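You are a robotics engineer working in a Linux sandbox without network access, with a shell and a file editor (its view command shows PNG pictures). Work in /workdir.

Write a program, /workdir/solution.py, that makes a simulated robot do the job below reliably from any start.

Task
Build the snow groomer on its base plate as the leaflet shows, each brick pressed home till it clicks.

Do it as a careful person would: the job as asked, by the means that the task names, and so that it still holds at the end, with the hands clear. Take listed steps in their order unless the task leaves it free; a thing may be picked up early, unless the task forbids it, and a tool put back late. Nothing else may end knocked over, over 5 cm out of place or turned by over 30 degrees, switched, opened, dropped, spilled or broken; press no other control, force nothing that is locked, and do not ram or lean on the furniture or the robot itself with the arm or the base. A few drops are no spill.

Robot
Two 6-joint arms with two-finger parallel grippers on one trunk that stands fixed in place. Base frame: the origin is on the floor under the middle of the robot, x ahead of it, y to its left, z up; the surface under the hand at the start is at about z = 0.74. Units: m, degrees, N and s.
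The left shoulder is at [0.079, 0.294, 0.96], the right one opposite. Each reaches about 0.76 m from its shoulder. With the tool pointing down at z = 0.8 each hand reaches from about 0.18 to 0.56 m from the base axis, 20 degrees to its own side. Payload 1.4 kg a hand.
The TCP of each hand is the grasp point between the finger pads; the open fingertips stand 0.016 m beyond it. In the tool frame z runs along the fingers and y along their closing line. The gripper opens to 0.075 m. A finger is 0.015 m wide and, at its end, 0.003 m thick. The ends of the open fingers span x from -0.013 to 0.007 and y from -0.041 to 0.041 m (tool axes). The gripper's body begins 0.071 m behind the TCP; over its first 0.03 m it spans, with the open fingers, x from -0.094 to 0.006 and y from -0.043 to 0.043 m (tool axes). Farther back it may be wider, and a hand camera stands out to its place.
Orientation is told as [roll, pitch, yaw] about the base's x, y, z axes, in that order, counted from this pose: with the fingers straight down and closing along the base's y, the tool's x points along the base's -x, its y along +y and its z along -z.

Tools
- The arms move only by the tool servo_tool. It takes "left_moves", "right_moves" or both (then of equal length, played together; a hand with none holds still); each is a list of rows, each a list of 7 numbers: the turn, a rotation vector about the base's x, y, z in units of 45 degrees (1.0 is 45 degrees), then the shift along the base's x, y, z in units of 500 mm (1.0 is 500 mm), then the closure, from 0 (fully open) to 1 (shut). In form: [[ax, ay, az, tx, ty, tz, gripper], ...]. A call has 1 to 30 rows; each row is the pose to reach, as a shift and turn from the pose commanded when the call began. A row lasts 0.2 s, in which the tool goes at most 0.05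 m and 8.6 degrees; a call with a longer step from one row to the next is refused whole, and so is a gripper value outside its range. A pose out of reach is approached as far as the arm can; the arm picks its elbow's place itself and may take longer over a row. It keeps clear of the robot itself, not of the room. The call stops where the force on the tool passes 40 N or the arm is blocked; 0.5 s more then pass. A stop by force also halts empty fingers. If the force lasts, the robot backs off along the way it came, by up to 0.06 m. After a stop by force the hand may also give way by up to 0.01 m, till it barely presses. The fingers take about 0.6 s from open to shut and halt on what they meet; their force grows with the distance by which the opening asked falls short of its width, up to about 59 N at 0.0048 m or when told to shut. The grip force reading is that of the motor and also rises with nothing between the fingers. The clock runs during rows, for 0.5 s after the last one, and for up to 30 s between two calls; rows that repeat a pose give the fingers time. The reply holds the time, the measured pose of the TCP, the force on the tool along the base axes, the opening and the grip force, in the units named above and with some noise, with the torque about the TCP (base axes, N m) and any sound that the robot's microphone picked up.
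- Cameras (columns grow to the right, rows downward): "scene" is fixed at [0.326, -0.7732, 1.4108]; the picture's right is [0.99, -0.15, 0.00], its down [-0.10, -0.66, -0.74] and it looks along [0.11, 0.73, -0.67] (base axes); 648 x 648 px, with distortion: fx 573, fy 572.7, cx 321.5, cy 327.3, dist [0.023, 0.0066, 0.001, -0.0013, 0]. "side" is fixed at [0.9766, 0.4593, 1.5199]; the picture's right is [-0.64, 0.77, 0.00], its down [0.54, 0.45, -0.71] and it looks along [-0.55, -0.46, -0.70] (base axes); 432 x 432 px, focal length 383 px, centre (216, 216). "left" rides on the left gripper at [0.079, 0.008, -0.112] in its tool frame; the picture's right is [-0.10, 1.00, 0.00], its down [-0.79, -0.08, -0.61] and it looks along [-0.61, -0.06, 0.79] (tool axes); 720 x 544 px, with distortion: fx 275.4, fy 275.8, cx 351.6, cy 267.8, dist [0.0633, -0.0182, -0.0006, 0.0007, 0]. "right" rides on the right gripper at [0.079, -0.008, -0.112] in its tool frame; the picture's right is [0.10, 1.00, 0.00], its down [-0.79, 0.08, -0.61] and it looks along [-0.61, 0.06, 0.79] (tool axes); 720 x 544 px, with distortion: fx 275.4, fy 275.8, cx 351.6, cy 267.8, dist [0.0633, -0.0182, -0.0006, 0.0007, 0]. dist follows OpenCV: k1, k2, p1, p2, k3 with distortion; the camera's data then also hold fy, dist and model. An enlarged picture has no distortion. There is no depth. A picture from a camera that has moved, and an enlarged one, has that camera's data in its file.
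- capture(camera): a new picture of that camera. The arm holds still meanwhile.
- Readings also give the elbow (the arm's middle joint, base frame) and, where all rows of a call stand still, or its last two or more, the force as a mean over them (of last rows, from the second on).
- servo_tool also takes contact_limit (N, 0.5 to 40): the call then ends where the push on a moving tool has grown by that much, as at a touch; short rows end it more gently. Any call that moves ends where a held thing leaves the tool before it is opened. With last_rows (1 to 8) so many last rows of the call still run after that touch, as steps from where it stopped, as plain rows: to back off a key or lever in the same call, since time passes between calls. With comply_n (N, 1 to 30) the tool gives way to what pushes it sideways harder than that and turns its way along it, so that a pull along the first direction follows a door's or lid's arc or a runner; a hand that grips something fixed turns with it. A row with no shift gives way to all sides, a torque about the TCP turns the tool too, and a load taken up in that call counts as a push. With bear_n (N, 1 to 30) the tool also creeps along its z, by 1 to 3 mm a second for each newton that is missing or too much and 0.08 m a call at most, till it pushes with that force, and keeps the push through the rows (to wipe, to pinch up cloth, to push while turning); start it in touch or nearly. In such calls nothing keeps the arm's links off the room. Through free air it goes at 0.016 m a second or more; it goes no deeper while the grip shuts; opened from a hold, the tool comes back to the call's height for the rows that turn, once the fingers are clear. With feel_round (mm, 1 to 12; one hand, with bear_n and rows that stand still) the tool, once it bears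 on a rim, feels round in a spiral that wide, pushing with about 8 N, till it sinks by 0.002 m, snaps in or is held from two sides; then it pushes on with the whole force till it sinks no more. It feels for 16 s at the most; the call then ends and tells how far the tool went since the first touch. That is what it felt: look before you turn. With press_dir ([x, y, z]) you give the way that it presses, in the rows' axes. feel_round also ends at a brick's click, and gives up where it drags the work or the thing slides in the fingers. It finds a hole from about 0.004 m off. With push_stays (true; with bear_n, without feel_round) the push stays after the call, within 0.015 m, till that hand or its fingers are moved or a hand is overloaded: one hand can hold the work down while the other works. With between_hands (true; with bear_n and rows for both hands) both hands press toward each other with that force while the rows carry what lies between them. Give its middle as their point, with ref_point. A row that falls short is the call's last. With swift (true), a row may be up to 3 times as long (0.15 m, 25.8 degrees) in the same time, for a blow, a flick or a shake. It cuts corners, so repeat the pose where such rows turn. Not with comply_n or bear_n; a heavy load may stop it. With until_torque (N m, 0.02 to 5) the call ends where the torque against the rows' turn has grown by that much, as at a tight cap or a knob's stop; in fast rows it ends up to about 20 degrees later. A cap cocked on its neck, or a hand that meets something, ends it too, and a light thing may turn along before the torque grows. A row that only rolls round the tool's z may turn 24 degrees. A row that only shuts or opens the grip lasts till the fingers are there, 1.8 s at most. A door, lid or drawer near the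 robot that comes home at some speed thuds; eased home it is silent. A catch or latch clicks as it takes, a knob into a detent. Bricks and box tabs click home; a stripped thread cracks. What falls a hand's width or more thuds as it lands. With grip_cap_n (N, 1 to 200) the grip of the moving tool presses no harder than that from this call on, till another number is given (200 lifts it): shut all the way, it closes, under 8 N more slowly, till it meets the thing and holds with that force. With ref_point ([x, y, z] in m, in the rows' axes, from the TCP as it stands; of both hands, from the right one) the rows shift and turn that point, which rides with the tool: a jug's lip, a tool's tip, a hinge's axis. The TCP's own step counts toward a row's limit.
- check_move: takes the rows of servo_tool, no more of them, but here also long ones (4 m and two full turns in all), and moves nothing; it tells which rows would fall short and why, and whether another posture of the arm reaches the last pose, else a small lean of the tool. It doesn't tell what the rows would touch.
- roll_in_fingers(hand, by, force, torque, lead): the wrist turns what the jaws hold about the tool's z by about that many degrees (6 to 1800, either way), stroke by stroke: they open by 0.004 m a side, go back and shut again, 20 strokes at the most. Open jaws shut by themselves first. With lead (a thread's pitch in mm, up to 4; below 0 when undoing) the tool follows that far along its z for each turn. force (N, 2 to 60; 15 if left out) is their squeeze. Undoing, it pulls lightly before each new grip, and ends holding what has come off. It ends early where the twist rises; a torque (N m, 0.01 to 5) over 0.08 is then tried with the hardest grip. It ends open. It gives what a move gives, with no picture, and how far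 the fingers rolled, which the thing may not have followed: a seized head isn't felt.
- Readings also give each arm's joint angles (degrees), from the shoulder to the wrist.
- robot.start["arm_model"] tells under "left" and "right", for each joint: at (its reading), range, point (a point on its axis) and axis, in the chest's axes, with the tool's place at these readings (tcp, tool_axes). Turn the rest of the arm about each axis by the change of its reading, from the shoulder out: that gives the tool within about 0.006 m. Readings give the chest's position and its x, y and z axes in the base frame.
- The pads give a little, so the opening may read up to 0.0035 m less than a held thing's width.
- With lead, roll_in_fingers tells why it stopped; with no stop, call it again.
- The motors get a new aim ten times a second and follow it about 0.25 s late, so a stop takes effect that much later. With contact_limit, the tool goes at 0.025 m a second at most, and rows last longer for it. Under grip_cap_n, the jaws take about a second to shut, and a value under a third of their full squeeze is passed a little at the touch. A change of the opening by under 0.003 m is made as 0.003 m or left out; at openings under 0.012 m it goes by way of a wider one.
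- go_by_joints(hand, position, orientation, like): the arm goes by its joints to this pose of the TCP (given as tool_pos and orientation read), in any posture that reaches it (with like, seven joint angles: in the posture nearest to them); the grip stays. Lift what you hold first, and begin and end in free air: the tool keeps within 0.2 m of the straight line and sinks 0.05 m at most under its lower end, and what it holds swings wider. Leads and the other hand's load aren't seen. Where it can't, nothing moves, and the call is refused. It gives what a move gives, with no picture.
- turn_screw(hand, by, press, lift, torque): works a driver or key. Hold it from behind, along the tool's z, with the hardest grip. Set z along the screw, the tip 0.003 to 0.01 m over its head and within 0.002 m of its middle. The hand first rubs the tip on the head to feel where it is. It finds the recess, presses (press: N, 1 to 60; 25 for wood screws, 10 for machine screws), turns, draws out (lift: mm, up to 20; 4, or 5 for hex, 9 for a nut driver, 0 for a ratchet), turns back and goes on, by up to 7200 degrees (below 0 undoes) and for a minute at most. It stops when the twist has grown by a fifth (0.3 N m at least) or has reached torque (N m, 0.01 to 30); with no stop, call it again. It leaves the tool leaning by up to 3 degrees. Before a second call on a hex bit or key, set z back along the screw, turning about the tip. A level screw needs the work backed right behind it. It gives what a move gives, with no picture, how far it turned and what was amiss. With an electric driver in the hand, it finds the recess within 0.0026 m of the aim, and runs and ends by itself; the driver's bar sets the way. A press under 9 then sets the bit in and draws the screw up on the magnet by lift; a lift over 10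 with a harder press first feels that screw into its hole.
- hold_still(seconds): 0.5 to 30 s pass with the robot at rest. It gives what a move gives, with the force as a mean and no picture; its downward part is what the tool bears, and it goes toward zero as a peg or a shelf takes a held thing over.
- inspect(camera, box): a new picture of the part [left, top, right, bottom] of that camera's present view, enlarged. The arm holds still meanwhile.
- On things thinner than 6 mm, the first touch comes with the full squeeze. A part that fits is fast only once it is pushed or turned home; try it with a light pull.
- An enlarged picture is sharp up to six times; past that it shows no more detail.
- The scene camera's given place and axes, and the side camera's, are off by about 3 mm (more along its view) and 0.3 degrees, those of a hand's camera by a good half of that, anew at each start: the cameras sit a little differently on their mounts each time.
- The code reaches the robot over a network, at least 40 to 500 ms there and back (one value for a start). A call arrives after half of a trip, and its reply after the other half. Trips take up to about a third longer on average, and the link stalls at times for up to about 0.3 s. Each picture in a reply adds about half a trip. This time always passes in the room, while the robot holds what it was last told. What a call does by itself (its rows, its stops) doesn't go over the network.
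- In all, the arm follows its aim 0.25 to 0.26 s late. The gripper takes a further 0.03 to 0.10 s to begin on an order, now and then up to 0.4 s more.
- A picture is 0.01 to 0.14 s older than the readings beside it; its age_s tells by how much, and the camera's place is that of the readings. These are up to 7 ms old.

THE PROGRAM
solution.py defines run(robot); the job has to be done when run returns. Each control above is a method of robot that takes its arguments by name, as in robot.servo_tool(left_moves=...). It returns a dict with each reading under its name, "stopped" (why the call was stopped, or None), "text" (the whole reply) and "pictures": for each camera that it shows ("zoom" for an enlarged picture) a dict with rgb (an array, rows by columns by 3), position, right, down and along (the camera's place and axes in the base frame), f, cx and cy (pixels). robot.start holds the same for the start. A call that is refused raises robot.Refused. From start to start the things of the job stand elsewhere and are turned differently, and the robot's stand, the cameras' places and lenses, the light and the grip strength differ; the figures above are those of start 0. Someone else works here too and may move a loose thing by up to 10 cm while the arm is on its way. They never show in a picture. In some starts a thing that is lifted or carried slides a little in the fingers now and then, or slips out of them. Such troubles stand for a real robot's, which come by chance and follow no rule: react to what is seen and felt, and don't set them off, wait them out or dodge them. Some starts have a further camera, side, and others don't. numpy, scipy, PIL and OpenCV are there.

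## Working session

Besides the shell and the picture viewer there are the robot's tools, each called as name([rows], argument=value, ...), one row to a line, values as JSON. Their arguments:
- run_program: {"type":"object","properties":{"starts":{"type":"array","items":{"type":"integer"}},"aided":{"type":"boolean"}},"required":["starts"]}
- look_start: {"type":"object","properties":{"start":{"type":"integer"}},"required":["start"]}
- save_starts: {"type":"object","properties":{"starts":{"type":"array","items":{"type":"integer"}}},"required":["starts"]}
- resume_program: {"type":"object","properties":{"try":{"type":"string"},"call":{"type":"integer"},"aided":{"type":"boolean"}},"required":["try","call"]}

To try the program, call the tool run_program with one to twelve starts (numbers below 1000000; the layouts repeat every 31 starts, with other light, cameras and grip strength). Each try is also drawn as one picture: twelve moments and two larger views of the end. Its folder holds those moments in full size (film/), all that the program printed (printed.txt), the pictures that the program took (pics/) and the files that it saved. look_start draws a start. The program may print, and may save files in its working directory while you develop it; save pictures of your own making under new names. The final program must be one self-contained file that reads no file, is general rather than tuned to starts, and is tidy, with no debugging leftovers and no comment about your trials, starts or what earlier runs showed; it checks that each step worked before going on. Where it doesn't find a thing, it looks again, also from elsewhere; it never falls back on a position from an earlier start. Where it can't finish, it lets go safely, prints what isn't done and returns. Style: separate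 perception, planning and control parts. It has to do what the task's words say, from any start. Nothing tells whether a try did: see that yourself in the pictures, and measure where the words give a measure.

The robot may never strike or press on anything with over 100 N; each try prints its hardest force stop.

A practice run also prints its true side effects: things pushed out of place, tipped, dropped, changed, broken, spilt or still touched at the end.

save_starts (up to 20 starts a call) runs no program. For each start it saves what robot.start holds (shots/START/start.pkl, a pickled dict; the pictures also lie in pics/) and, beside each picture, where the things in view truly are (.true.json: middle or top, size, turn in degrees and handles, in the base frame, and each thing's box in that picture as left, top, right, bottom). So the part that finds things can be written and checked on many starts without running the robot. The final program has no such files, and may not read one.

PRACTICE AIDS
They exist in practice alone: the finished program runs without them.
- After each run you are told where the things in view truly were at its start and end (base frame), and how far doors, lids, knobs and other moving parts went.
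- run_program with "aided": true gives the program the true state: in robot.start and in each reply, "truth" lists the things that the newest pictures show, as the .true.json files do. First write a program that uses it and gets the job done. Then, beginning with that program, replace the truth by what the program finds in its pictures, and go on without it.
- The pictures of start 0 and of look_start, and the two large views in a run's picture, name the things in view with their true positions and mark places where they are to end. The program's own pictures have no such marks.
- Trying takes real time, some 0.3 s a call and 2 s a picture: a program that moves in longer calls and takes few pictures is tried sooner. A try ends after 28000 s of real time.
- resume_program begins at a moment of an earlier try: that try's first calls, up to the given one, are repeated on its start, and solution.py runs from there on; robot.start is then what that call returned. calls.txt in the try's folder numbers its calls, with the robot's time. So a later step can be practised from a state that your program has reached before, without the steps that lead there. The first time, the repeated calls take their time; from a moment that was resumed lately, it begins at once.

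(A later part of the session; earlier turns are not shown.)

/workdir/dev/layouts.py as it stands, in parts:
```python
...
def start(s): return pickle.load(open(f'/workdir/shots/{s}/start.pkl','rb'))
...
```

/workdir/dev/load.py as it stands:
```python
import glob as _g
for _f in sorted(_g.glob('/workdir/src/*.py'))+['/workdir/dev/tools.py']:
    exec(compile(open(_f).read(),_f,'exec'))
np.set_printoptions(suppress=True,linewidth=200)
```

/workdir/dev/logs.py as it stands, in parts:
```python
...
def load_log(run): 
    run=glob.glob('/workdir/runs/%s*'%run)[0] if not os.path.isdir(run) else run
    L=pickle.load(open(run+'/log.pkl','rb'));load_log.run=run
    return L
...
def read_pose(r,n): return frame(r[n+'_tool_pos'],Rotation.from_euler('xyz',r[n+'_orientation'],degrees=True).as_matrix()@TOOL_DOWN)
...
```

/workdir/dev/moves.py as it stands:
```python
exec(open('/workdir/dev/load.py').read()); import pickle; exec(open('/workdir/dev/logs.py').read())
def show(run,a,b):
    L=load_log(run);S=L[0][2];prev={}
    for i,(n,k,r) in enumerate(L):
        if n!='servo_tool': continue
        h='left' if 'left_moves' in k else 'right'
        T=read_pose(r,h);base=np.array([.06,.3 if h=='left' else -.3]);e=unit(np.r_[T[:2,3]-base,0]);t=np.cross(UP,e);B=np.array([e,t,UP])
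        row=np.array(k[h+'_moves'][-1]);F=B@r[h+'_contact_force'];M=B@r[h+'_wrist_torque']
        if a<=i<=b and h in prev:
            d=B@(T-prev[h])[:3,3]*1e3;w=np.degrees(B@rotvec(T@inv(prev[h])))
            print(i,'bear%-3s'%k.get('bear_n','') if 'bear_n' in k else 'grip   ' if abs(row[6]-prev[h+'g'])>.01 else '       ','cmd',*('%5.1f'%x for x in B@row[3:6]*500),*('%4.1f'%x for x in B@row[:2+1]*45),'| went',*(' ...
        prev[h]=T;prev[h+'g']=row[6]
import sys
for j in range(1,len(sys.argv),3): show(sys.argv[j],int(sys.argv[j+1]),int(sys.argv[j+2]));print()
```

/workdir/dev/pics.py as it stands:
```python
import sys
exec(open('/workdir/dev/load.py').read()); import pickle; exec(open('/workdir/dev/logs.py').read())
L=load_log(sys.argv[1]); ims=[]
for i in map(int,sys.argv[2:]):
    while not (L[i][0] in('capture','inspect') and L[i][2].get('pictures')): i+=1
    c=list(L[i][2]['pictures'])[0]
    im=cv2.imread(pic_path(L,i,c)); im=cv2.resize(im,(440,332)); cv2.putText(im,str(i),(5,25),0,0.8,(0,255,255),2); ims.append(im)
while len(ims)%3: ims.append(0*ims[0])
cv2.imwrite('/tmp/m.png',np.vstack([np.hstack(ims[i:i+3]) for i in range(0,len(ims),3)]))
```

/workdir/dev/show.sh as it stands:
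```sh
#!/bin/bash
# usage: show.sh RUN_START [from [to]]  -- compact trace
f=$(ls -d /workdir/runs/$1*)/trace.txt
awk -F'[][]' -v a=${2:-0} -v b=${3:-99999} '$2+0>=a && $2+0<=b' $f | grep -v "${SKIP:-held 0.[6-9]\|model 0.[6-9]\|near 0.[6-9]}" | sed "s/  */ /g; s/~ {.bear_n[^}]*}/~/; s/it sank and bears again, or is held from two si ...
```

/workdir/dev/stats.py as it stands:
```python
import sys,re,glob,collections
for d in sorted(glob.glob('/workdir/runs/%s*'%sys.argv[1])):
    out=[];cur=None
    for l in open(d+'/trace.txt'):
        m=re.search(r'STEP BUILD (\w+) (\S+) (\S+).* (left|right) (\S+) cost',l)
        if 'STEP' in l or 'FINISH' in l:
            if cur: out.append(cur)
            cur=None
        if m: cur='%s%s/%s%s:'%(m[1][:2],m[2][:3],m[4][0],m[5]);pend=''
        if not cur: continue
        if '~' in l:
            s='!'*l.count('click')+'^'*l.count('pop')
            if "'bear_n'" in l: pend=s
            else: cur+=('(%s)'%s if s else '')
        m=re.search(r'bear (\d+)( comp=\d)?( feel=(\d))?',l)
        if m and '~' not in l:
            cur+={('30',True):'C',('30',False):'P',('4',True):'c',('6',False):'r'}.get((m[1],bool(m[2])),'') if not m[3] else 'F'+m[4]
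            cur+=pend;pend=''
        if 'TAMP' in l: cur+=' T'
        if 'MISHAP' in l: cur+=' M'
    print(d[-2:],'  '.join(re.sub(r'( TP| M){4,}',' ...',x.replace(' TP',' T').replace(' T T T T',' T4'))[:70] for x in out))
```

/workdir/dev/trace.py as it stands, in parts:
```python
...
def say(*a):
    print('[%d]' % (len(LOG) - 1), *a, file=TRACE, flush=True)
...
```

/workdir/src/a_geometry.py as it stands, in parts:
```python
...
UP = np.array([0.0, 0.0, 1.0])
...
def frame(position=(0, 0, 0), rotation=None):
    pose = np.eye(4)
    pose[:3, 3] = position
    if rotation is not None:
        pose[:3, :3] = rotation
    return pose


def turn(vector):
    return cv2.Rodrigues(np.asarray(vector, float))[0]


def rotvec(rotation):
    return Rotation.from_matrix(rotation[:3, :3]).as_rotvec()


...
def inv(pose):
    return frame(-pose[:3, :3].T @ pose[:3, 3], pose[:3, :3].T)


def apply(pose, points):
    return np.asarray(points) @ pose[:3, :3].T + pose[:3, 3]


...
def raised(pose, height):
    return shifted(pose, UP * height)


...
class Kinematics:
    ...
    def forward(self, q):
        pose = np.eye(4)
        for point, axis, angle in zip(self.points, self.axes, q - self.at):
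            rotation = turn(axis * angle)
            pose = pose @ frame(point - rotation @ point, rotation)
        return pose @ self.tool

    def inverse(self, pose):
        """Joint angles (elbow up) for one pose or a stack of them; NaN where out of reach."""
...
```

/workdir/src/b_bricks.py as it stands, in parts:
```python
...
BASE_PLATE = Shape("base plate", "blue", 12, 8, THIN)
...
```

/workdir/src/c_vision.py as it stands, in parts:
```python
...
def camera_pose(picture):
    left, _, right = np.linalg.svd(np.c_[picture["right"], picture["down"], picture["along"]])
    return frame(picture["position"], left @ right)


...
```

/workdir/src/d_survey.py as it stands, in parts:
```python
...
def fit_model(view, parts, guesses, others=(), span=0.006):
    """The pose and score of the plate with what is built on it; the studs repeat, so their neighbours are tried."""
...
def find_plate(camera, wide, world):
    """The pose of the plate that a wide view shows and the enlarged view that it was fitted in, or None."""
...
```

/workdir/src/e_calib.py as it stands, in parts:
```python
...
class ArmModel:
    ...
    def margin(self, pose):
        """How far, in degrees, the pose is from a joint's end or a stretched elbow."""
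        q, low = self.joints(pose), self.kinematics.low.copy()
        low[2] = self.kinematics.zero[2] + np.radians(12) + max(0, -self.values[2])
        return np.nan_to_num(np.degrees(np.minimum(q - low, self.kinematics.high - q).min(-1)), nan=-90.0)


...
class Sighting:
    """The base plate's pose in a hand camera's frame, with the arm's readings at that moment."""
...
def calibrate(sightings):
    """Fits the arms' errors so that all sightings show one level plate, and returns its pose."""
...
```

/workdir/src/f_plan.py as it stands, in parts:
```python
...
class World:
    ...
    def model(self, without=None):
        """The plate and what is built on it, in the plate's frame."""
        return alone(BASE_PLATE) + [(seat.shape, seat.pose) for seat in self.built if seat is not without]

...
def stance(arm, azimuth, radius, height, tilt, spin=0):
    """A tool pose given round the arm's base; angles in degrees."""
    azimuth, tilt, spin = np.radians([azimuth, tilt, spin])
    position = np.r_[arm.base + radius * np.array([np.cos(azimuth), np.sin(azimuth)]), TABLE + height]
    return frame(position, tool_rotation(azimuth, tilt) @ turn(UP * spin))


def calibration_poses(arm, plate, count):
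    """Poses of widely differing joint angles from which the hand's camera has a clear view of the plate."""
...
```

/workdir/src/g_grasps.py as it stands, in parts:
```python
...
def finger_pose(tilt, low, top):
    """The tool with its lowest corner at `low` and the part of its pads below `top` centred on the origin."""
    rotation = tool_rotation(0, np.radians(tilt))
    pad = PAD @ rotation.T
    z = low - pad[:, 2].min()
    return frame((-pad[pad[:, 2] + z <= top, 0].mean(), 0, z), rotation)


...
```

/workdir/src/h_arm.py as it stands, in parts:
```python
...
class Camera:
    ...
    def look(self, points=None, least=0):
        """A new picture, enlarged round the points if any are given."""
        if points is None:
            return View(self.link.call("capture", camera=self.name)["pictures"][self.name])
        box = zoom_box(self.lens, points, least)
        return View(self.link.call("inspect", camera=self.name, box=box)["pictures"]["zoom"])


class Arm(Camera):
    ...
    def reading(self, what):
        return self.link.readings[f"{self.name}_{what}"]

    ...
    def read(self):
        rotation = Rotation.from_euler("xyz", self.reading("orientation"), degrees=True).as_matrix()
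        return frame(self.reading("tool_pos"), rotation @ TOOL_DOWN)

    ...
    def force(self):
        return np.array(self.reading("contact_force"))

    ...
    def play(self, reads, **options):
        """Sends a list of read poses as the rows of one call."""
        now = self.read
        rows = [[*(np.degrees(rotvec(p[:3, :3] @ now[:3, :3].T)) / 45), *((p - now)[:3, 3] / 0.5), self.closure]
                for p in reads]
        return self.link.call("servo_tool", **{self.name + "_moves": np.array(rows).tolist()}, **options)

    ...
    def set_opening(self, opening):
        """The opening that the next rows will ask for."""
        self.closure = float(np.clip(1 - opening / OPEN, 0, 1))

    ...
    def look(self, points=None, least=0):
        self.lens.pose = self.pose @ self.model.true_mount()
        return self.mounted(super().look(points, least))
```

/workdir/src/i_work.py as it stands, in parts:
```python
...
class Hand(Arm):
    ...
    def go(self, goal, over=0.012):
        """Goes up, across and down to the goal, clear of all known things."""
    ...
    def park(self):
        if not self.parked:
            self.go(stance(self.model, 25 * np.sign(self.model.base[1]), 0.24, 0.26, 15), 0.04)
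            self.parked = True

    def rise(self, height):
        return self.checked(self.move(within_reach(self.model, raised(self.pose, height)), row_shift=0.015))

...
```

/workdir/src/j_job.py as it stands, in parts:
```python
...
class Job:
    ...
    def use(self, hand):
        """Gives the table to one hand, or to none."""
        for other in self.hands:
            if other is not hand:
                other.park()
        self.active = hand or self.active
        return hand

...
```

```bash
cd /workdir && cat > /tmp/k2.py <<'E'
import pickle,numpy as np
from scipy.optimize import least_squares
np.set_printoptions(suppress=True,linewidth=200,precision=2)
D=pickle.load(open('/tmp/k.pkl','rb'))
tau=np.array([-d['J'].T@d['W'] for d in D])   # motor torque that balances the reading
dq=np.array([d['dq'] for d in D]);dz=np.array([d['dz'] for d in D])
tau0=np.array([-d['J'].T@d['W0'] for d in D])
print('free-air torque sd',tau0.std(0),'mean abs',abs(tau0).mean(0))
for j in (0,4,5):
    x=-dq[:,j]+dz[:,j]*.015;A=np.c_[x,np.sign(x)];c=np.linalg.lstsq(A,tau[:,j],rcond=None)[0];print(j,c,'res',(tau[:,j]-A@c).std(),'sd',tau[:,j].std())
def res(x):
    K=x[:6];out=[]
    w=1/np.array([.5,.8,.8,.2,.15,.05])
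    a=K*dz*w;b=(tau+K*dq)*w;d=(a*b).sum(1)/(a*a).sum(1);res.d=d
    return (b-a*d[:,None]).ravel()
r=least_squares(res,[100,100,100,20,20,20.],loss='soft_l1');print(r.x,res(r.x).reshape(-1,6).std(0)*[.5,.8,.8,.2,.15,.05]);print(np.percentile(res.d,[5,25,50,75,95])*1e3)
for k in range(0,len(D),9): print(D[k]['s'],D[k]['i'],'%.0f'%(D[k]['open']*1e3),np.degrees(D[k]['q']).round(),'dq',np.degrees(dq[k]),'cmd',np.degrees(dz[k]*res.d[k]),'tau',tau[k])
E
python3 /tmp/k2.py
```

```text
free-air torque sd [0.27 0.58 0.9  0.71 0.09 0.1 ] mean abs [0.23 0.5  0.71 0.56 0.08 0.07]
0 [338.21   0.  ] res 0.4749495397966387 sd 1.4476833512686864
4 [14.32  0.03] res 0.11899952696819625 sd 0.407657672565231
5 [11.58  0.01] res 0.06594661405772147 sd 0.09874566796475026
[335.7  353.96 186.94  10.55  15.41  12.1 ] [0.48 2.17 1.71 0.32 0.12 0.07]
[28.36 33.17 36.24 38.64 53.43]
62 184 63 [27. 64. 55. 60. 89. 67.] dq [-0.24  1.15  0.34 -0.44 -1.19 -0.33] cmd [ 0.    3.39  2.29 -5.67  0.    0.  ] tau [ 1.67 13.94  6.81 -0.63  0.45 -0.  ]
62 578 0 [34. 51. 68. 60. 88. 73.] dq [-0.44  0.51  1.6  -1.43 -1.89 -0.62] cmd [ 0.    2.36  3.54 -5.9   0.    0.  ] tau [ 1.81 11.84  5.7  -0.9   0.47  0.09]
63 285 0 [ 47.  54.  74.  53.  90. -91.] dq [ 0.42  1.11  0.66 -0.81  1.52  0.51] cmd [ 0.    3.19  1.82 -5.01  0.    0.  ] tau [-1.75 12.25  5.61 -0.79 -0.44 -0.12]
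63 450 31 [38. 66. 50. 57. 90. -3.] dq [ 0.09  0.43  1.17 -0.7   0.06  0.08] cmd [ 0.    2.73  2.59 -5.32  0.    0.  ] tau [-0.02 13.26  5.92 -1.13 -0.14 -0.04]
64 128 63 [ 38.  79.  31.  63.  72. 111.] dq [-0.35  0.77  4.23 -6.05 -6.05  0.01] cmd [ 0.    2.27  7.12 -9.39  0.    0.  ] tau [ 3.42 14.72  7.37  0.43  1.34 -0.1 ]
65 306 31 [ 34.  55.  73.  55.  90. -76.] dq [ 0.15  1.14  0.92 -0.99  0.97 -0.  ] cmd [ 0.    3.28  1.53 -4.81  0.   -0.  ] tau [-1.27 11.91  5.03 -1.49 -0.08 -0.16]
66 310 0 [ 34.  49.  82.  46.  89. -59.] dq [ 0.29  1.44  0.62 -0.75  0.87  0.29] cmd [ 0.    3.41  1.75 -5.16  0.    0.  ] tau [-1.99 11.66  5.49 -0.83 -0.08 -0.14]
67 310 0 [ 17.  51.  80.  52.  90. -79.] dq [ 0.37  1.35  0.47 -0.64  1.38  0.41] cmd [ 0.    3.35  1.57 -4.92  0.    0.  ] tau [-2.23 11.86  5.7  -0.78 -0.21 -0.06]
67 622 24 [18. 60. 56. 66. 87. 11.] dq [-0.06  0.42  2.23 -2.05 -0.11 -0.07] cmd [ 0.    2.65  3.84 -6.48  0.    0.  ] tau [ 0.37 12.99  6.85 -0.43  0.03  0.03]
67 778 0 [26. 62. 51. 59. 90. 14.] dq [ 0.04 -0.28  2.21 -1.52 -0.01 -0.05] cmd [ 0.    2.06  4.03 -6.09  0.    0.  ] tau [ 0.23 13.87  6.79 -0.62  0.13 -0.  ]
67 888 0 [14. 60. 57. 45. 87. -6.] dq [ 0.02  0.37  1.76 -1.84  0.14  0.01] cmd [ 0.    2.57  3.58 -6.15  0.    0.  ] tau [ 0.35 13.51  5.6  -1.09 -0.03 -0.  ]
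67 995 0 [25. 53. 70. 39. 90.  2.] dq [-0.01  0.89  0.85 -1.14  0.11  0.09] cmd [ 0.    2.94  2.76 -5.7   0.    0.  ] tau [-0.02 13.11  5.86 -0.55 -0.02  0.06]
67 1121 0 [ 8. 63. 52. 48. 87. -6.] dq [ 0.03  0.32  1.86 -1.78  0.02 -0.08] cmd [ 0.    2.38  4.   -6.38  0.    0.  ] tau [-0.4  13.63  6.02 -0.83  0.23 -0.1 ]
68 90 31 [ 11.  70.  47.  59.  78. 109.] dq [-0.38  1.57 -0.12 -0.51 -2.01 -0.25] cmd [ 0.    3.66  2.33 -5.99  0.    0.  ] tau [ 2.98 13.77  5.99 -0.79  0.6   0.05]
68 419 0 [16. 47. 81. 52. 88. 68.] dq [-0.42  1.06  0.68 -0.79 -1.79 -0.9 ] cmd [ 0.    2.96  2.2  -5.16  0.    0.  ] tau [ 1.98 11.38  5.34 -1.06  0.46  0.22]
69 180 63 [ 37.  70.  45.  67.  91. -49.] dq [ 0.19  1.09  1.08 -1.29  0.57  0.01] cmd [ 0.    3.26  3.35 -6.62  0.    0.  ] tau [-1.77 13.99  6.8  -0.76 -0.22 -0.06]
69 428 0 [  30.   60.   61.   61.   93. -100.] dq [ 0.36  0.84  0.67 -0.52  1.37  0.54] cmd [ 0.    3.01  2.21 -5.22  0.    0.  ] tau [-2.18 13.02  5.85 -0.93 -0.55 -0.14]
```

```bash
cd /workdir && W=120 SKIP=zzz dev/show.sh 019_start66 385 427 | tail -32;  python3 dev/pics.py 019_start66 394 398 401 404 409 411; python3 dev/moves.py 019_start66 395 408
```

```text
[389] ~ went: [-0.0003, -0.0002, 0.0002]
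[389] bear 25 feel=4 F -2.9 -1.4 9.6 dt 17.0
[390] model 0.72 1.7 -2.9 5.7 -0.6 -0.4 -0.1
[390] E -0.6 -1.2 3.6 -0.3 0.1 -0.2 off 1.38 s 0.72 0.72 F -2.9 -1.4 9.6
[391] E -0.6 -1.3 3.7 -0.5 -0.3 -0.4 off 1.41 s 0.73 0.76 F -2.9 -1.4 9.6
[392] bear 6 F 0.8 -1.7 6.7 dt 6.0
[394] model 0.72 -0.3 2.1 1.8 -0.3 -0.1 0.2
[394] E -1.6 0.9 3.7 0.9 0.5 -0.0 off 1.80 s 0.68 0.72 F -1.1 -0.3 0.3
[395] E -2.3 2.8 4.2 0.9 0.2 -0.4 off 3.63 s 0.73 0.76 F -1.1 -0.3 0.3
[397] E -3.1 4.4 4.2 0.9 0.0 -0.4 off 5.39 s 0.72 0.76 F 4.4 1.3 -1.5
[399] E 0.0 0.9 7.5 0.2 0.4 -0.2 off 0.93 s 0.75 0.77 F -2.2 -2.4 -0.6
[400] ~ heard: click
[400] bear 30 F -2.0 -2.1 29.8 dt 4.4
[401] bear 6 F -2.3 -1.7 8.0 dt 2.4
[404] model 0.74 0.0 -1.2 -0.7 -0.1 -0.4 0.2
[404] near 0.71 1.4 0.2 -1.5 0.4 -0.3 -0.3
[404] seat 2.1
[404] DONE short 0 q [ 23. 48. 73. 48. 68. -68.]
[404] STEP relay yellow 1x2 brick left 50/16k cost 7.6 from [ 0.66 -0.024] to [0.43 0.07] t=860
[407] near 0.83 -9.2 -5.9 -1.5 0.2 -0.1 -1.8
[409] near 0.08 -0.2 2.2 0.7 0.2 0.1 -1.5
[409] MISHAP the yellow 1x2 brick isn't where it was
[413] found yellow 1x2 0.77/-0.2 | missing 0
[413] STEP relay yellow 1x2 brick right 50/32k cost 9.7 from [ 0.664 -0.032] to [0.45 0.05] t=884
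[416] near 0.85 2.1 7.5 -1.7 -0.0 0.4 0.5
[418] near 0.40 -5.3 -4.7 1.9 -0.8 -0.9 4.2
[418] MISHAP the yellow 1x2 brick isn't where it was
[422] found yellow 1x2 0.76/-0.0 | missing 0
[422] STEP relay yellow 1x2 brick right 45/16 cost 7.5 from [ 0.664 -0.038] to [0.45 0.05] t=906
[424] near 0.86 4.6 -7.0 -0.6 -0.1 0.2 -0.5
[426] near 0.07 10.6 -2.1 1.5 -0.1 0.2 12.4
[426] MISHAP the yellow 1x2 brick isn't where it was
396         cmd   0.9   1.1   2.1 -0.1 -0.4  0.2 | went  -3.4   0.3   0.9  0.0  0.4  0.3 | F   4.5  -0.7  -1.5  0.05  0.05 -0.03 
398         cmd   3.6   1.2   1.8 -0.3 -0.6  0.2 | went   3.9   1.2   2.9 -0.3 -0.6  0.2 | F  -3.0  -1.2  -0.6  0.07 -0.01  0.01 
400 bear30  cmd   0.0   0.0   0.0  0.0  0.0  0.0 | went  -3.0   0.4 -16.8  0.1  0.6 -0.0 | F  -2.7  -1.0  29.8 -0.21  0.44  0.05 click
401 bear6   cmd   0.0   0.0   0.0  0.0  0.0  0.0 | went   3.4  -0.4   7.2 -0.1 -0.8 -0.1 | F  -2.8  -0.5   8.0 -0.03  0.01 -0.01 
402 grip    cmd   0.0   0.0   0.0  0.0  0.0  0.0 | went  -0.3   0.4  -2.1 -0.2 -0.0  0.3 | F  -2.0   0.2   1.4  0.07  0.02  0.01 
403         cmd   0.1   0.0  42.0 -0.0 -0.0  0.0 | went  -0.8  -0.4  37.7 -0.0  0.2  0.1 | F   0.2  -1.1  -1.2  0.05 -0.00 -0.01 
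405         cmd -67.4 -370.9 175.1 -3.0  8.7 -115.8 | went -64.2 -369.5 176.4 -3.2  8.3 -115.3 | F   2.5  -0.7   1.6  0.03 -0.03  0.04 
406 grip    cmd 539.3 -198.7 -192.4 19.6 -30.9 -37.8 | went 540.0 -200.2 -191.1 19.5 -31.0 -38.2 | F   3.3  -0.3   1.0 -0.04  0.06 -0.06 
408         cmd   9.5  -4.1 -10.5  0.1  0.5 -1.4 | went  13.1  -3.2  -5.6 -0.2 -0.7 -0.8 | F  -4.0   0.3   1.7 -0.04 -0.10 -0.03 
```

View /tmp/m.png

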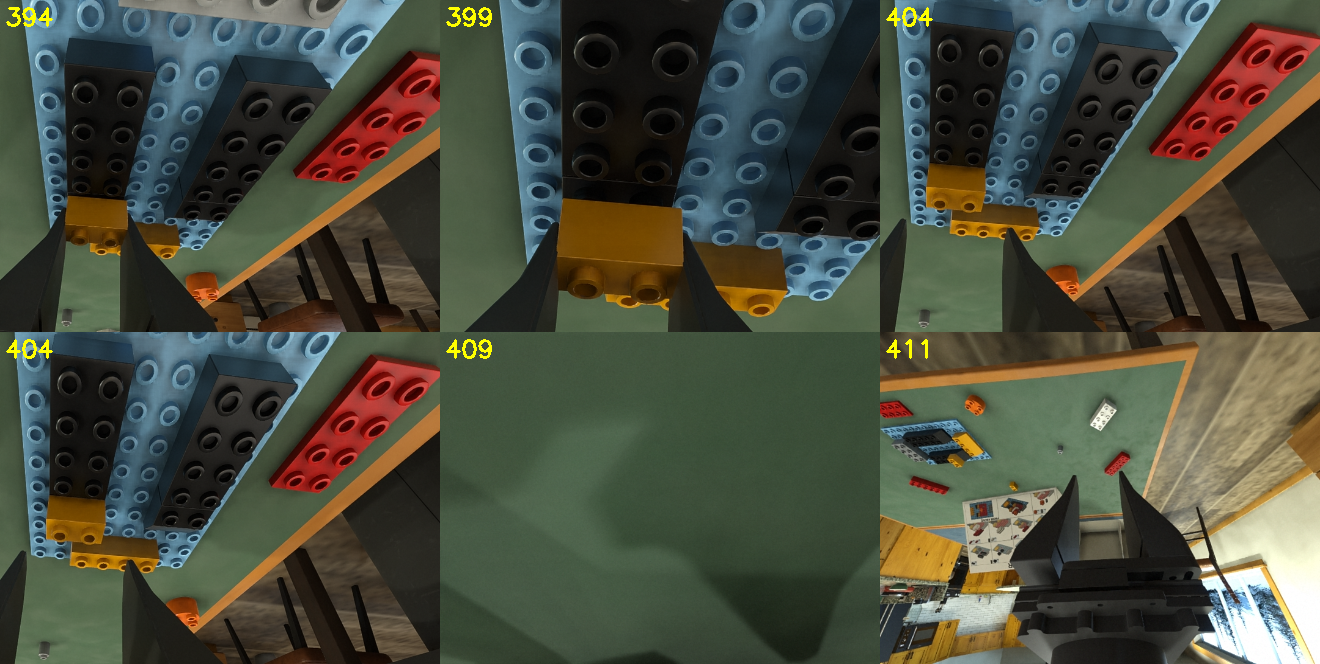

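```bash
cd /workdir && python3 dev/pics.py 019_start66 407 409 416 418 424 426; python3 dev/moves.py 019_start66 415 427; python3 - <<'E'
import pickle
L=pickle.load(open('runs/019_start66/log.pkl','rb'))
for i in (406,407,408,409,415,416,417,418,423,424,425,426):
    n,k,r=L[i];h='left' if i<410 else 'right'
    print(i,k.get('box'),r.get(h+'_joint angles'),r.get(h+'_tool_pos'),r.get('heard'),[ (p['position'],p.get('age_s')) for p in r.get('pictures',{}).values()])
E
grep CAL runs/019_start66/trace.txt
```

```text
415 grip    cmd 495.6 191.7 -189.2 -7.6 -38.2 80.7 | went 494.6 192.0 -187.9 -7.7 -37.9 79.7 | F  -7.0   1.8   1.2 -0.07  0.02 -0.02 
417         cmd   6.3  -5.2 -11.0  0.2 -0.3  1.5 | went   1.4  -3.3 -23.2  0.5  0.8  2.1 | F -36.2   3.1   4.3 -0.03 -0.18 -0.05 
419         cmd -385.9 -252.7 271.8 -12.0 26.9 -58.4 | went -387.8 -250.3 274.7 -8.8 25.4 -56.7 | F   0.5  -0.0  -0.4  0.03  0.01  0.03 
423 grip    cmd 451.1  90.3 -250.3 -8.2 -17.9 -3.0 | went 450.5  89.8 -249.7 -8.1 -17.7 -3.3 | F  -5.9  -0.5   0.6  0.03 -0.00  0.04 
425         cmd   9.6   2.3  -8.6 -0.4 -0.1 -0.3 | went  11.6   1.8  -3.3 -0.2 -1.5 -0.2 | F -10.6  -0.5   0.8 -0.01 -0.04  0.03 
427         cmd -391.9 -261.1 250.1 -1.4 23.7  1.9 | went -399.1 -257.4 228.9 -1.7 24.6  1.6 | F   1.0   0.7  -0.2 -0.02 -0.03 -0.02 

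406 None [30.4, 74.9, 0.0, 37.7, 15.4, 102.8, 10.1] [0.6655, -0.0214, 0.8095] None []
407 [206, 39, 437, 214] None None None [(array([0.5345, 0.0202, 0.8138]), 0.027)]
408 None [30.5, 83.7, 0.0, 21.5, 22.0, 102.1, 9.8] [0.6755, -0.0304, 0.8039] None []
409 [265, 101, 415, 214] None None None [(array([0.5433, 0.0141, 0.8046]), 0.026)]
415 None [18.6, 75.7, 0.0, 34.4, 22.7, 59.0, -28.5] [0.6703, -0.0226, 0.8145] None []
416 [236, 54, 477, 236] None None None [(array([ 0.6078, -0.1446,  0.8166]), 0.022)]
417 None [18.0, 84.6, 0.0, 21.0, 29.3, 56.7, -30.4] [0.6729, -0.025, 0.7913] None []
418 [268, 145, 418, 258] None None None [(array([ 0.6126, -0.1523,  0.7871]), 0.05)]
423 None [27.8, 74.7, 0.0, 33.1, 26.5, 107.6, 20.2] [0.6671, -0.0207, 0.8163] None []
424 [257, 48, 479, 216] None None None [(array([ 0.5309, -0.0318,  0.8331]), 0.052)]
425 None [28.0, 81.5, 0.0, 21.0, 30.3, 108.0, 20.3] [0.6769, -0.0142, 0.813] None []
426 [283, 96, 433, 210] None None None [(array([ 0.5424, -0.022 ,  0.8264]), 0.028)]
[53] CAL right [-0.6, 0.0, -0.1, 3.7, 1.9, 0.8, 0.3, 0.3, 0.9] [0.4, 1.2, -0.6, -3.3, 0.7, -0.2] tips True table 0.7444
[53] CAL left [0.4, 0.4, -0.6, 1.6, -0.7, 0.3, 0.2, 0.2, 1.8] [-3.4, -2.2, 5.2, -1.7, -1.0, -0.4] tips True table 0.7444
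```

View /tmp/m.png

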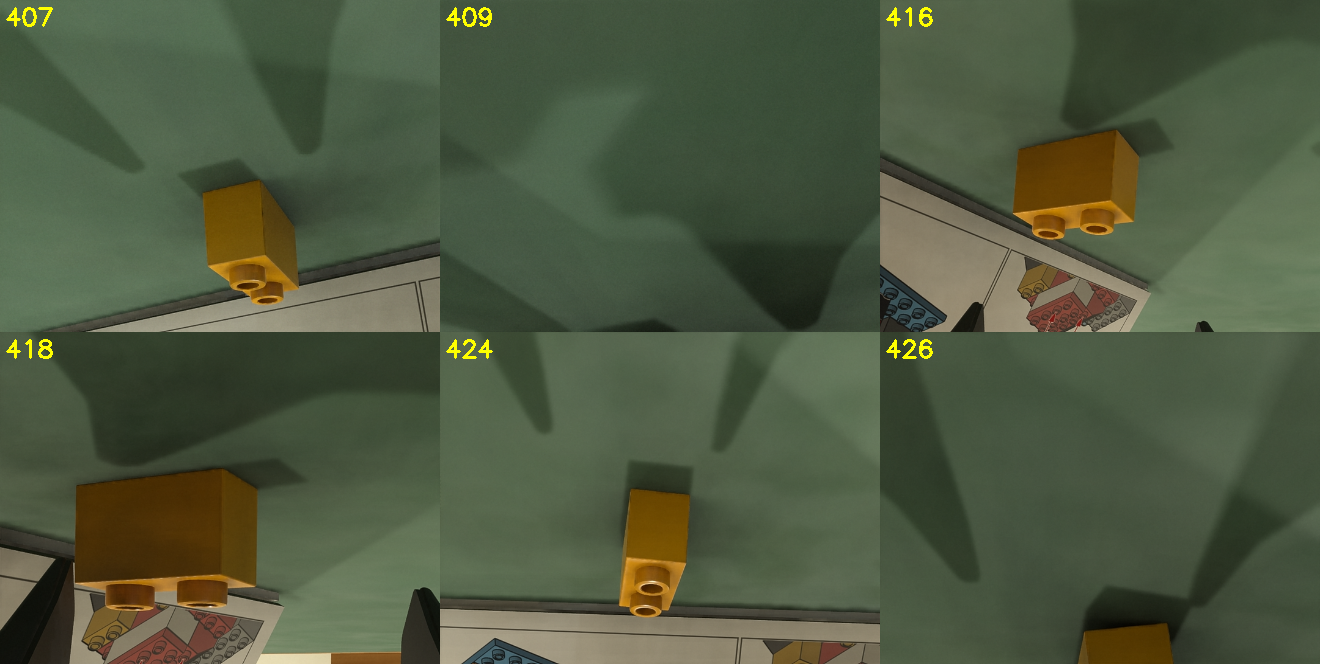

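```bash
cd /workdir && python3 - <<'E'
import json,glob,numpy as np
f=sorted(glob.glob('shots/4/pics/*scene*.true.json'))[0]
t=json.load(open(f))
t=t if isinstance(t,list) else t.get('things',t)
for x in t: print({k:v for k,v in x.items() if k!='box'})
E
cat dev/layouts.py | head -30; python3 - <<'E'
import pickle
L=pickle.load(open('/workdir/runs/019_start66/log.pkl','rb'))
for i in (408,417,425): print(L[i][2]['text'][-900:].replace('\n',' | ')[:900]); print()
E
```

```text
{'name': 'light blue base plate', 'centre': [0.527, -0.096, 0.745], 'size': [0.192, 0.128, 0.011], 'yaw': 92.0, 'tilt': 0, 'foot_top_z': [0.74, 0.751]}
{'name': 'yellow two-by-four sloped brick', 'centre': [0.495, -0.268, 0.752], 'size': [0.032, 0.064, 0.023], 'yaw': 83.0, 'tilt': 0, 'foot_top_z': [0.74, 0.763]}
{'name': 'grey two-by-four brick', 'centre': [0.526, 0.09, 0.752], 'size': [0.064, 0.032, 0.023], 'yaw': -121.0, 'tilt': 0, 'foot_top_z': [0.74, 0.763]}
{'name': 'black two-by-two sloped brick', 'centre': [0.647, -0.402, 0.752], 'size': [0.032, 0.032, 0.023], 'yaw': -50.0, 'tilt': 0, 'foot_top_z': [0.74, 0.763]}
{'name': 'black two-by-two sloped brick', 'centre': [0.581, -0.453, 0.752], 'size': [0.032, 0.032, 0.023], 'yaw': 104.0, 'tilt': 0, 'foot_top_z': [0.74, 0.763]}
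{'name': 'black two-by-four brick', 'centre': [0.498, -0.402, 0.752], 'size': [0.064, 0.032, 0.023], 'yaw': 167.0, 'tilt': 0, 'foot_top_z': [0.74, 0.763]}
{'name': 'black two-by-four brick', 'centre': [0.402, -0.02, 0.752], 'size': [0.064, 0.032, 0.023], 'yaw': -169.0, 'tilt': 0, 'foot_top_z': [0.74, 0.763]}
{'name': 'red two-by-six brick', 'centre': [0.601, 0.359, 0.752], 'size': [0.096, 0.032, 0.023], 'yaw': -36.0, 'tilt': 0, 'foot_top_z': [0.74, 0.763]}
{'name': 'yellow one-by-two brick', 'centre': [0.677, -0.024, 0.752], 'size': [0.032, 0.016, 0.023], 'yaw': 180.0, 'tilt': 0, 'foot_top_z': [0.74, 0.763]}
{'name': 'yellow one-by-two brick', 'centre': [0.454, 0.092, 0.752], 'size': [0.032, 0.016, 0.023], 'yaw': -64.0, 'tilt': 0, 'foot_top_z': [0.74, 0.763]}
{'name': 'red two-by-six brick', 'centre': [0.639, -0.303, 0.752], 'size': [0.096, 0.032, 0.023], 'yaw': -143.0, 'tilt': 0, 'foot_top_z': [0.74, 0.763]}
{'name': 'white two-by-four brick', 'centre': [0.424, 0.32, 0.752], 'size': [0.064, 0.032, 0.023], 'yaw': 142.0, 'tilt': 0, 'foot_top_z': [0.74, 0.763]}
{'name': 'red two-by-four sloped brick', 'centre': [0.481, -0.554, 0.752], 'size': [0.032, 0.064, 0.023], 'yaw': -117.0, 'tilt': 0, 'foot_top_z': [0.74, 0.763]}
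{'name': 'red two-by-four building plate', 'centre': [0.373, -0.142, 0.745], 'size': [0.064, 0.032, 0.011], 'yaw': 90.0, 'tilt': 0, 'foot_top_z': [0.74, 0.751]}
{'name': 'orange round brick', 'centre': [0.374, 0.046, 0.752], 'size': [0.032, 0.032, 0.023], 'yaw': 122.0, 'tilt': 0, 'foot_top_z': [0.74, 0.763]}
{'name': 'grey round brick', 'centre': [0.517, 0.193, 0.752], 'size': [0.016, 0.016, 0.023], 'yaw': -179.0, 'tilt': 0, 'foot_top_z': [0.74, 0.763]}
import pickle,json,numpy as np,cv2
def truth(s):
    T={}
    for c in ('scene','side','left','right'):
        try: th=json.load(open(f'/workdir/shots/{s}/pics/000_{c}.true.json'))['things']
        except FileNotFoundError: continue
        for t in th: T[(t['name'],tuple(t['centre']))]=t
    return list(T.values())
def start(s): return pickle.load(open(f'/workdir/shots/{s}/start.pkl','rb'))
if __name__=='__main__':
    for s in range(31):
        T=truth(s);d=start(s)
        P=np.array([t['centre'][:2] for t in T[1:]]) if 'base' in T[0]['name'] else None
        B=[t for t in T if 'base' not in t['name']];pl=[t for t in T if 'base' in t['name']][0]
        P=np.array([t['centre'][:2] for t in B])
        dl=np.hypot(P[:,0]-.06,P[:,1]-.3);dr=np.hypot(P[:,0]-.06,P[:,1]+.3)
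        m=np.minimum(dl,dr);c=pl['centre']
        D=np.linalg.norm(P[:,None]-P[None],axis=2)+np.eye(15)
        print(s,'plate L %.2f R %.2f'%(np.hypot(c[0]-.06,c[1]-.3),np.hypot(c[0]-.06,c[1]+.3)),'far',np.sort(m)[::-1][:5].round(2),'near %.2f'%m.min(),'x %.2f..%.2f y %.2f..%.2f'%(P[:,0].min(),P[:,0].max(),P[:,1].min(),P[:,1].max()),'mind %.3f'%D.min(), 'f',d['pictures']['left']['f'],d['pictures']['left']['rgb'].shape[:2],np.round(d['left_tool_pos'],2),np.round(d['right_tool_pos'],2))
time_s: 876.7 | left_tool_pos: [0.6755, -0.0304, 0.8039] | left_orientation: [-1.0, -53.7, -14.1] | left_contact_force: [-3.4, 2.2, 1.7] | left_wrist_torque: [-0.08, -0.07, -0.03] | left_opening: 0.0357 | left_grasp_force: 0.2 | left_joint angles: [30.5, 83.7, 0.0, 21.5, 22.0, 102.1, 9.8] | left_elbow: [0.3031, 0.1567, 0.9891] | right_tool_pos: [0.2991, -0.4019, 1.0021] | right_orientation: [1.3, -18.8, -23.0] | right_contact_force: [1.5, -0.5, 0.8] | right_wrist_torque: [0.01, -0.07, 0.02] | right_opening: 0.0517 | right_grasp_force: 0.1 | right_joint angles: [-24.0, -10.3, 0.0, 108.5, 62.9, 88.4, -1.0] | right_elbow: [0.035, -0.2889, 1.2199] | left joints allow a turn about the tool's z of: [20.0, -110.0] | chest position: [-0.0, -0.0002, 0.9599] | chest axes: [[1.0, 0.0, 0.0], [0.0, 1.0, 0.0], [0.0, 0.0, 1.0]]

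time_s: 897.3 | left_tool_pos: [0.2786, 0.407, 0.9995] | left_orientation: [0.9, -16.7, 24.7] | left_contact_force: [-0.9, -1.0, -0.1] | left_wrist_torque: [0.02, 0.05, -0.05] | left_opening: 0.0357 | left_grasp_force: 0.2 | left_joint angles: [-25.5, -11.9, 0.0, 110.3, 65.0, 90.7, -0.8] | left_elbow: [0.0289, 0.2848, 1.2181] | right_tool_pos: [0.6729, -0.025, 0.7913] | right_orientation: [-2.5, -53.9, 63.8] | right_contact_force: [-34.3, -12.0, 4.3] | right_wrist_torque: [0.05, -0.18, -0.05] | right_opening: 0.0615 | right_grasp_force: 0.0 | right_joint angles: [18.0, 84.6, 0.0, 21.0, 29.3, 56.7, -30.4] | right_elbow: [0.329, -0.213, 0.9848] | right joints allow a turn about the tool's z of: [0.0, -80.0] | chest position: [-0.0, -0.0002, 0.9599] | chest axes: [[1.0, 0.0, 0.0], [0.0, 1.0, 0.0001], [0.0, -0.0001, 1.0]]

time_s: 915.9 | left_tool_pos: [0.2784, 0.4072, 0.9995] | left_orientation: [1.0, -16.7, 24.7] | left_contact_force: [-0.1, 0.1, 0.0] | left_wrist_torque: [0.01, 0.0, 0.01] | left_opening: 0.0357 | left_grasp_force: 0.1 | left_joint angles: [-25.5, -11.9, 0.0, 110.3, 65.0, 90.8, -0.8] | left_elbow: [0.0289, 0.2848, 1.2181] | right_tool_pos: [0.6769, -0.0142, 0.813] | right_orientation: [5.0, -49.5, -2.6] | right_contact_force: [-9.4, -4.9, 0.8] | right_wrist_torque: [0.01, -0.04, 0.03] | right_opening: 0.0357 | right_grasp_force: 0.0 | right_joint angles: [28.0, 81.5, 0.0, 21.0, 30.3, 108.0, 20.3] | right_elbow: [0.3081, -0.1679, 0.9989] | right joints allow a turn about the tool's z of: [10.0, 0.0] | chest position: [-0.0, -0.0002, 0.9599] | chest axes: [[1.0, 0.0, 0.0], [0.0, 1.0, 0.0], [0.0, 0.0, 1.0]]
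```

View /workdir/runs/019_start66/film/11_1917s.png

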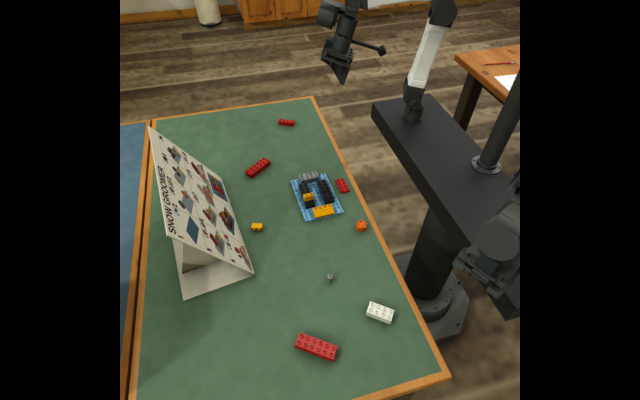

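```bash
cd /workdir && cat > /tmp/a.py <<'E'
exec(open('/workdir/dev/load.py').read()); import pickle,glob; exec(open('/workdir/dev/logs.py').read())
L=load_log('019_start66');S=L[0][2]
for i in (407,409,416,418,424,426):
    h='left' if i<410 else 'right'
    mount=inv(read_pose(S,h))@camera_pose(S['pictures'][h]);p=L[i][2]['pictures']['zoom']
    a=camera_pose(p)@inv(mount);b=read_pose(L[i-1][2],h)
    print(i,((a-b)[:3,3]*1e3).round(1),np.degrees(rotvec(a@inv(b))).round(1),len(L[i-1][1][h+'_moves']),L[i-1][2]['time_s'],{k:p[k] for k in('f','cx','cy')})
E
python3 /tmp/a.py; grep -n -i "leaflet\|instruction" shots/4/pics/*.json | head -3
```

```text
407 [ 0.1 -0.1 -1. ] [ 0.1  0.1 -0.1] 29 874.8 {'f': 870.3, 'cx': 452.4, 'cy': 705.3}
409 [-1.7  0.9 -4.5] [ 0.4  0.7 -0.2] 1 876.7 {'f': 1331.3, 'cx': 415.2, 'cy': 796.2}
416 [0.3 0.  1.9] [ 0.2 -0.3  0. ] 27 895.7 {'f': 832.8, 'cx': 345.8, 'cy': 633.4}
418 [-5.9 -1.3 -1.4] [2.6 1.2 1.8] 1 897.3 {'f': 1328.4, 'cx': 401.0, 'cy': 588.6}
424 [-0.2  0.4  2.7] [ 0.2 -0.3  0. ] 26 914.2 {'f': 904.4, 'cx': 308.0, 'cy': 705.7}
426 [2.  3.4 5.2] [ 1.  -1.2  0. ] 1 915.9 {'f': 1331.9, 'cx': 329.6, 'cy': 817.2}
```

```bash
cd /workdir
python3 dev/layouts.py | cut -c1-62 | awk '{print $1,$4,$6,$8,$9,$10}' | paste - - -; cat dev/build.sh
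```

```text
0 0.58 0.56 [0.61 0.55 0.51	1 0.50 0.48 [0.67 0.61 0.6	2 0.65 0.56 [0.6 0.57 0.52
3 0.56 0.42 [0.57 0.57 0.57	4 0.61 0.51 [0.68 0.6 0.58	5 0.60 0.47 [0.66 0.6 0.59
6 0.61 0.48 [0.68 0.66 0.63	7 0.64 0.63 [0.62 0.58 0.58	8 0.64 0.59 [0.6 0.55 0.54
9 0.66 0.54 [0.52 0.51 0.49	10 0.49 0.60 [0.63 0.55 0.55	11 0.48 0.54 [0.61 0.6 0.56
12 0.70 0.50 [0.53 0.51 0.49	13 0.57 0.55 [0.66 0.6 0.58	14 0.55 0.49 [0.6 0.6 0.58
15 0.71 0.50 [0.55 0.51 0.5	16 0.74 0.52 [0.63 0.59 0.59	17 0.60 0.57 [0.6 0.59 0.58
18 0.54 0.52 [0.63 0.57 0.54	19 0.75 0.58 [0.69 0.65 0.64	20 0.52 0.50 [0.6 0.58 0.55
21 0.59 0.58 [0.66 0.61 0.55	22 0.55 0.48 [0.56 0.55 0.53	23 0.66 0.62 [0.71 0.56 0.54
24 0.64 0.59 [0.71 0.63 0.6	25 0.63 0.51 [0.59 0.59 0.52	26 0.55 0.44 [0.65 0.62 0.61
27 0.64 0.64 [0.69 0.59 0.57	28 0.65 0.59 [0.64 0.6 0.58	29 0.66 0.62 [0.69 0.67 0.65
30 0.74 0.52 [0.62 0.6 0.59		
#!/bin/bash
# usage: build.sh [extra files...]   (src + extras -> solution.py)
cd /workdir; cat src/*.py "$@" > solution.py; python3 -m py_compile solution.py
```

```bash
cd /workdir && cat > exp/comp.py <<'E'

def jac(K,q):
    T=K.forward(q);J=np.zeros((6,6))
    for i in range(6):
        d=np.zeros(6);d[i]=1e-5;U=K.forward(q+d);J[:,i]=np.r_[(U-T)[:3,3],rotvec(U[:3,:3]@T[:3,:3].T)]/1e-5
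    return J
def _run(robot):
    job=Job(robot);W=job.world;h=job.hands[0];job.use(h);S=[]
    def sight(pose):
        h.go(pose,.06);f=find_plate(h,h.look(),W)
        if f:
            S.append(Sighting(h.model,f[1].q,f[1].read,inv(f[1].pose)@f[0]));W.plate=calibrate(S);W.table=W.plate[2,3]
    sight(stance(h.model,0,.22,.3,25))
    for p in calibration_poses(h.model,W.plate,3): sight(p)
    th=robot.start['truth'];th=th['things'] if isinstance(th,dict) else th
    P=np.array([t['centre'][:2] for t in th if 'base' not in t['name']])
    spots=job.planner.spots(.01);loc=abs(apply(inv(W.plate),spots)[:,:2])-BASE_PLATE.half
    d=np.linalg.norm(loc.clip(0),axis=1);r=np.linalg.norm(spots[:,:2]-h.model.base,axis=1)
    room=np.linalg.norm(spots[:,None,:2]-P,axis=2).min(1)
    ok=(d>.022)&(d<.035)&(r>.38)&(r<.47)&(spots[:,0]>.4)
    spot=spots[ok][room[ok].argmax()];say('spot',spot,room[ok].max())
    az=np.arctan2(*(spot[:2]-h.model.base)[::-1]);K=h.model.kinematics;OUT=[]
    C=1/np.array([300,300,200,12,12,12.])
    h.set_opening(0)
    for spin,tilt in ((0,0),(75,0),(-75,0),(0,25),(50,15),(-50,-10)):
        T=frame(spot)@frame(rotation=turn(UP*(az+np.radians(spin))))@finger_pose(tilt,0,.002)
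        if h.model.margin(T)<5: say('skip',spin,tilt);continue
        h.go(raised(T,.012),.03)
        for _ in range(12):
            h.play([raised(h.read,-.002)])
            if h.force[2]>3: break
        plate=W.plate;rec=[];lead=np.zeros(6);q0=K.inverse(h.read);J=jac(K,q0)
        tip=h.read[:3,:3]@(inv(T)@frame(spot))[:3,3];e=np.array([np.cos(az),np.sin(az),0]);t=np.cross(UP,e)
        def snap(label):
            nonlocal plate
            v=h.look(apply(plate,BASE_PLATE.corners),300);plate,sc=fit_model(v,W.model(),[plate],[],.006)
            rec.append(dict(label=label,lead=lead.copy(),read=h.read,F=h.force,M=np.array(h.reading('wrist_torque')),true=inv(plate)@v.tool,sc=sc,plate=plate))
            m=W.plate@rec[-1]['true'];m0=W.plate@rec[0]['true'];B=np.array([e,t,UP])
            say(spin,tilt,label,'F',(B@h.force).round(1),'true',(B@(m-m0)[:3,3]*1e3).round(1),np.degrees(B@rotvec(m@inv(m0))).round(1),'%.2f'%sc)
        snap('0')
        for label,F in (('15',-15*UP),('30',-30*UP),('30e',-30*UP+4*e),('30t',-30*UP+4*t),('30',-30*UP),('15',-15*UP),('0',0*UP)):
            new=C*(J.T@np.r_[F,np.cross(tip,F)]);a=K.forward(q0+lead);now=h.read;rows=[]
            for s in (.25,.5,.75,1,1,1):
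                b=K.forward(q0+lead+s*(new-lead));rows.append(frame(now[:3,3]+(b-a)[:3,3],b[:3,:3]@a[:3,:3].T@now[:3,:3]))
            rep=h.play(rows);lead=new
            if rep['stopped']: say('STOP');break
            snap(label)
        OUT.append(dict(spin=spin,tilt=tilt,q0=q0,J=J,tip=tip,rec=rec,plate=W.plate,qs=[K.inverse(x['read']) for x in rec]))
        pickle.dump(OUT,open('comp.pkl','wb'))
        h.rise(.03);h.rise(.01)
    h.park()
E
dev/build.sh dev/trace.py exp/comp.py && echo ok
```

```text
ok
```

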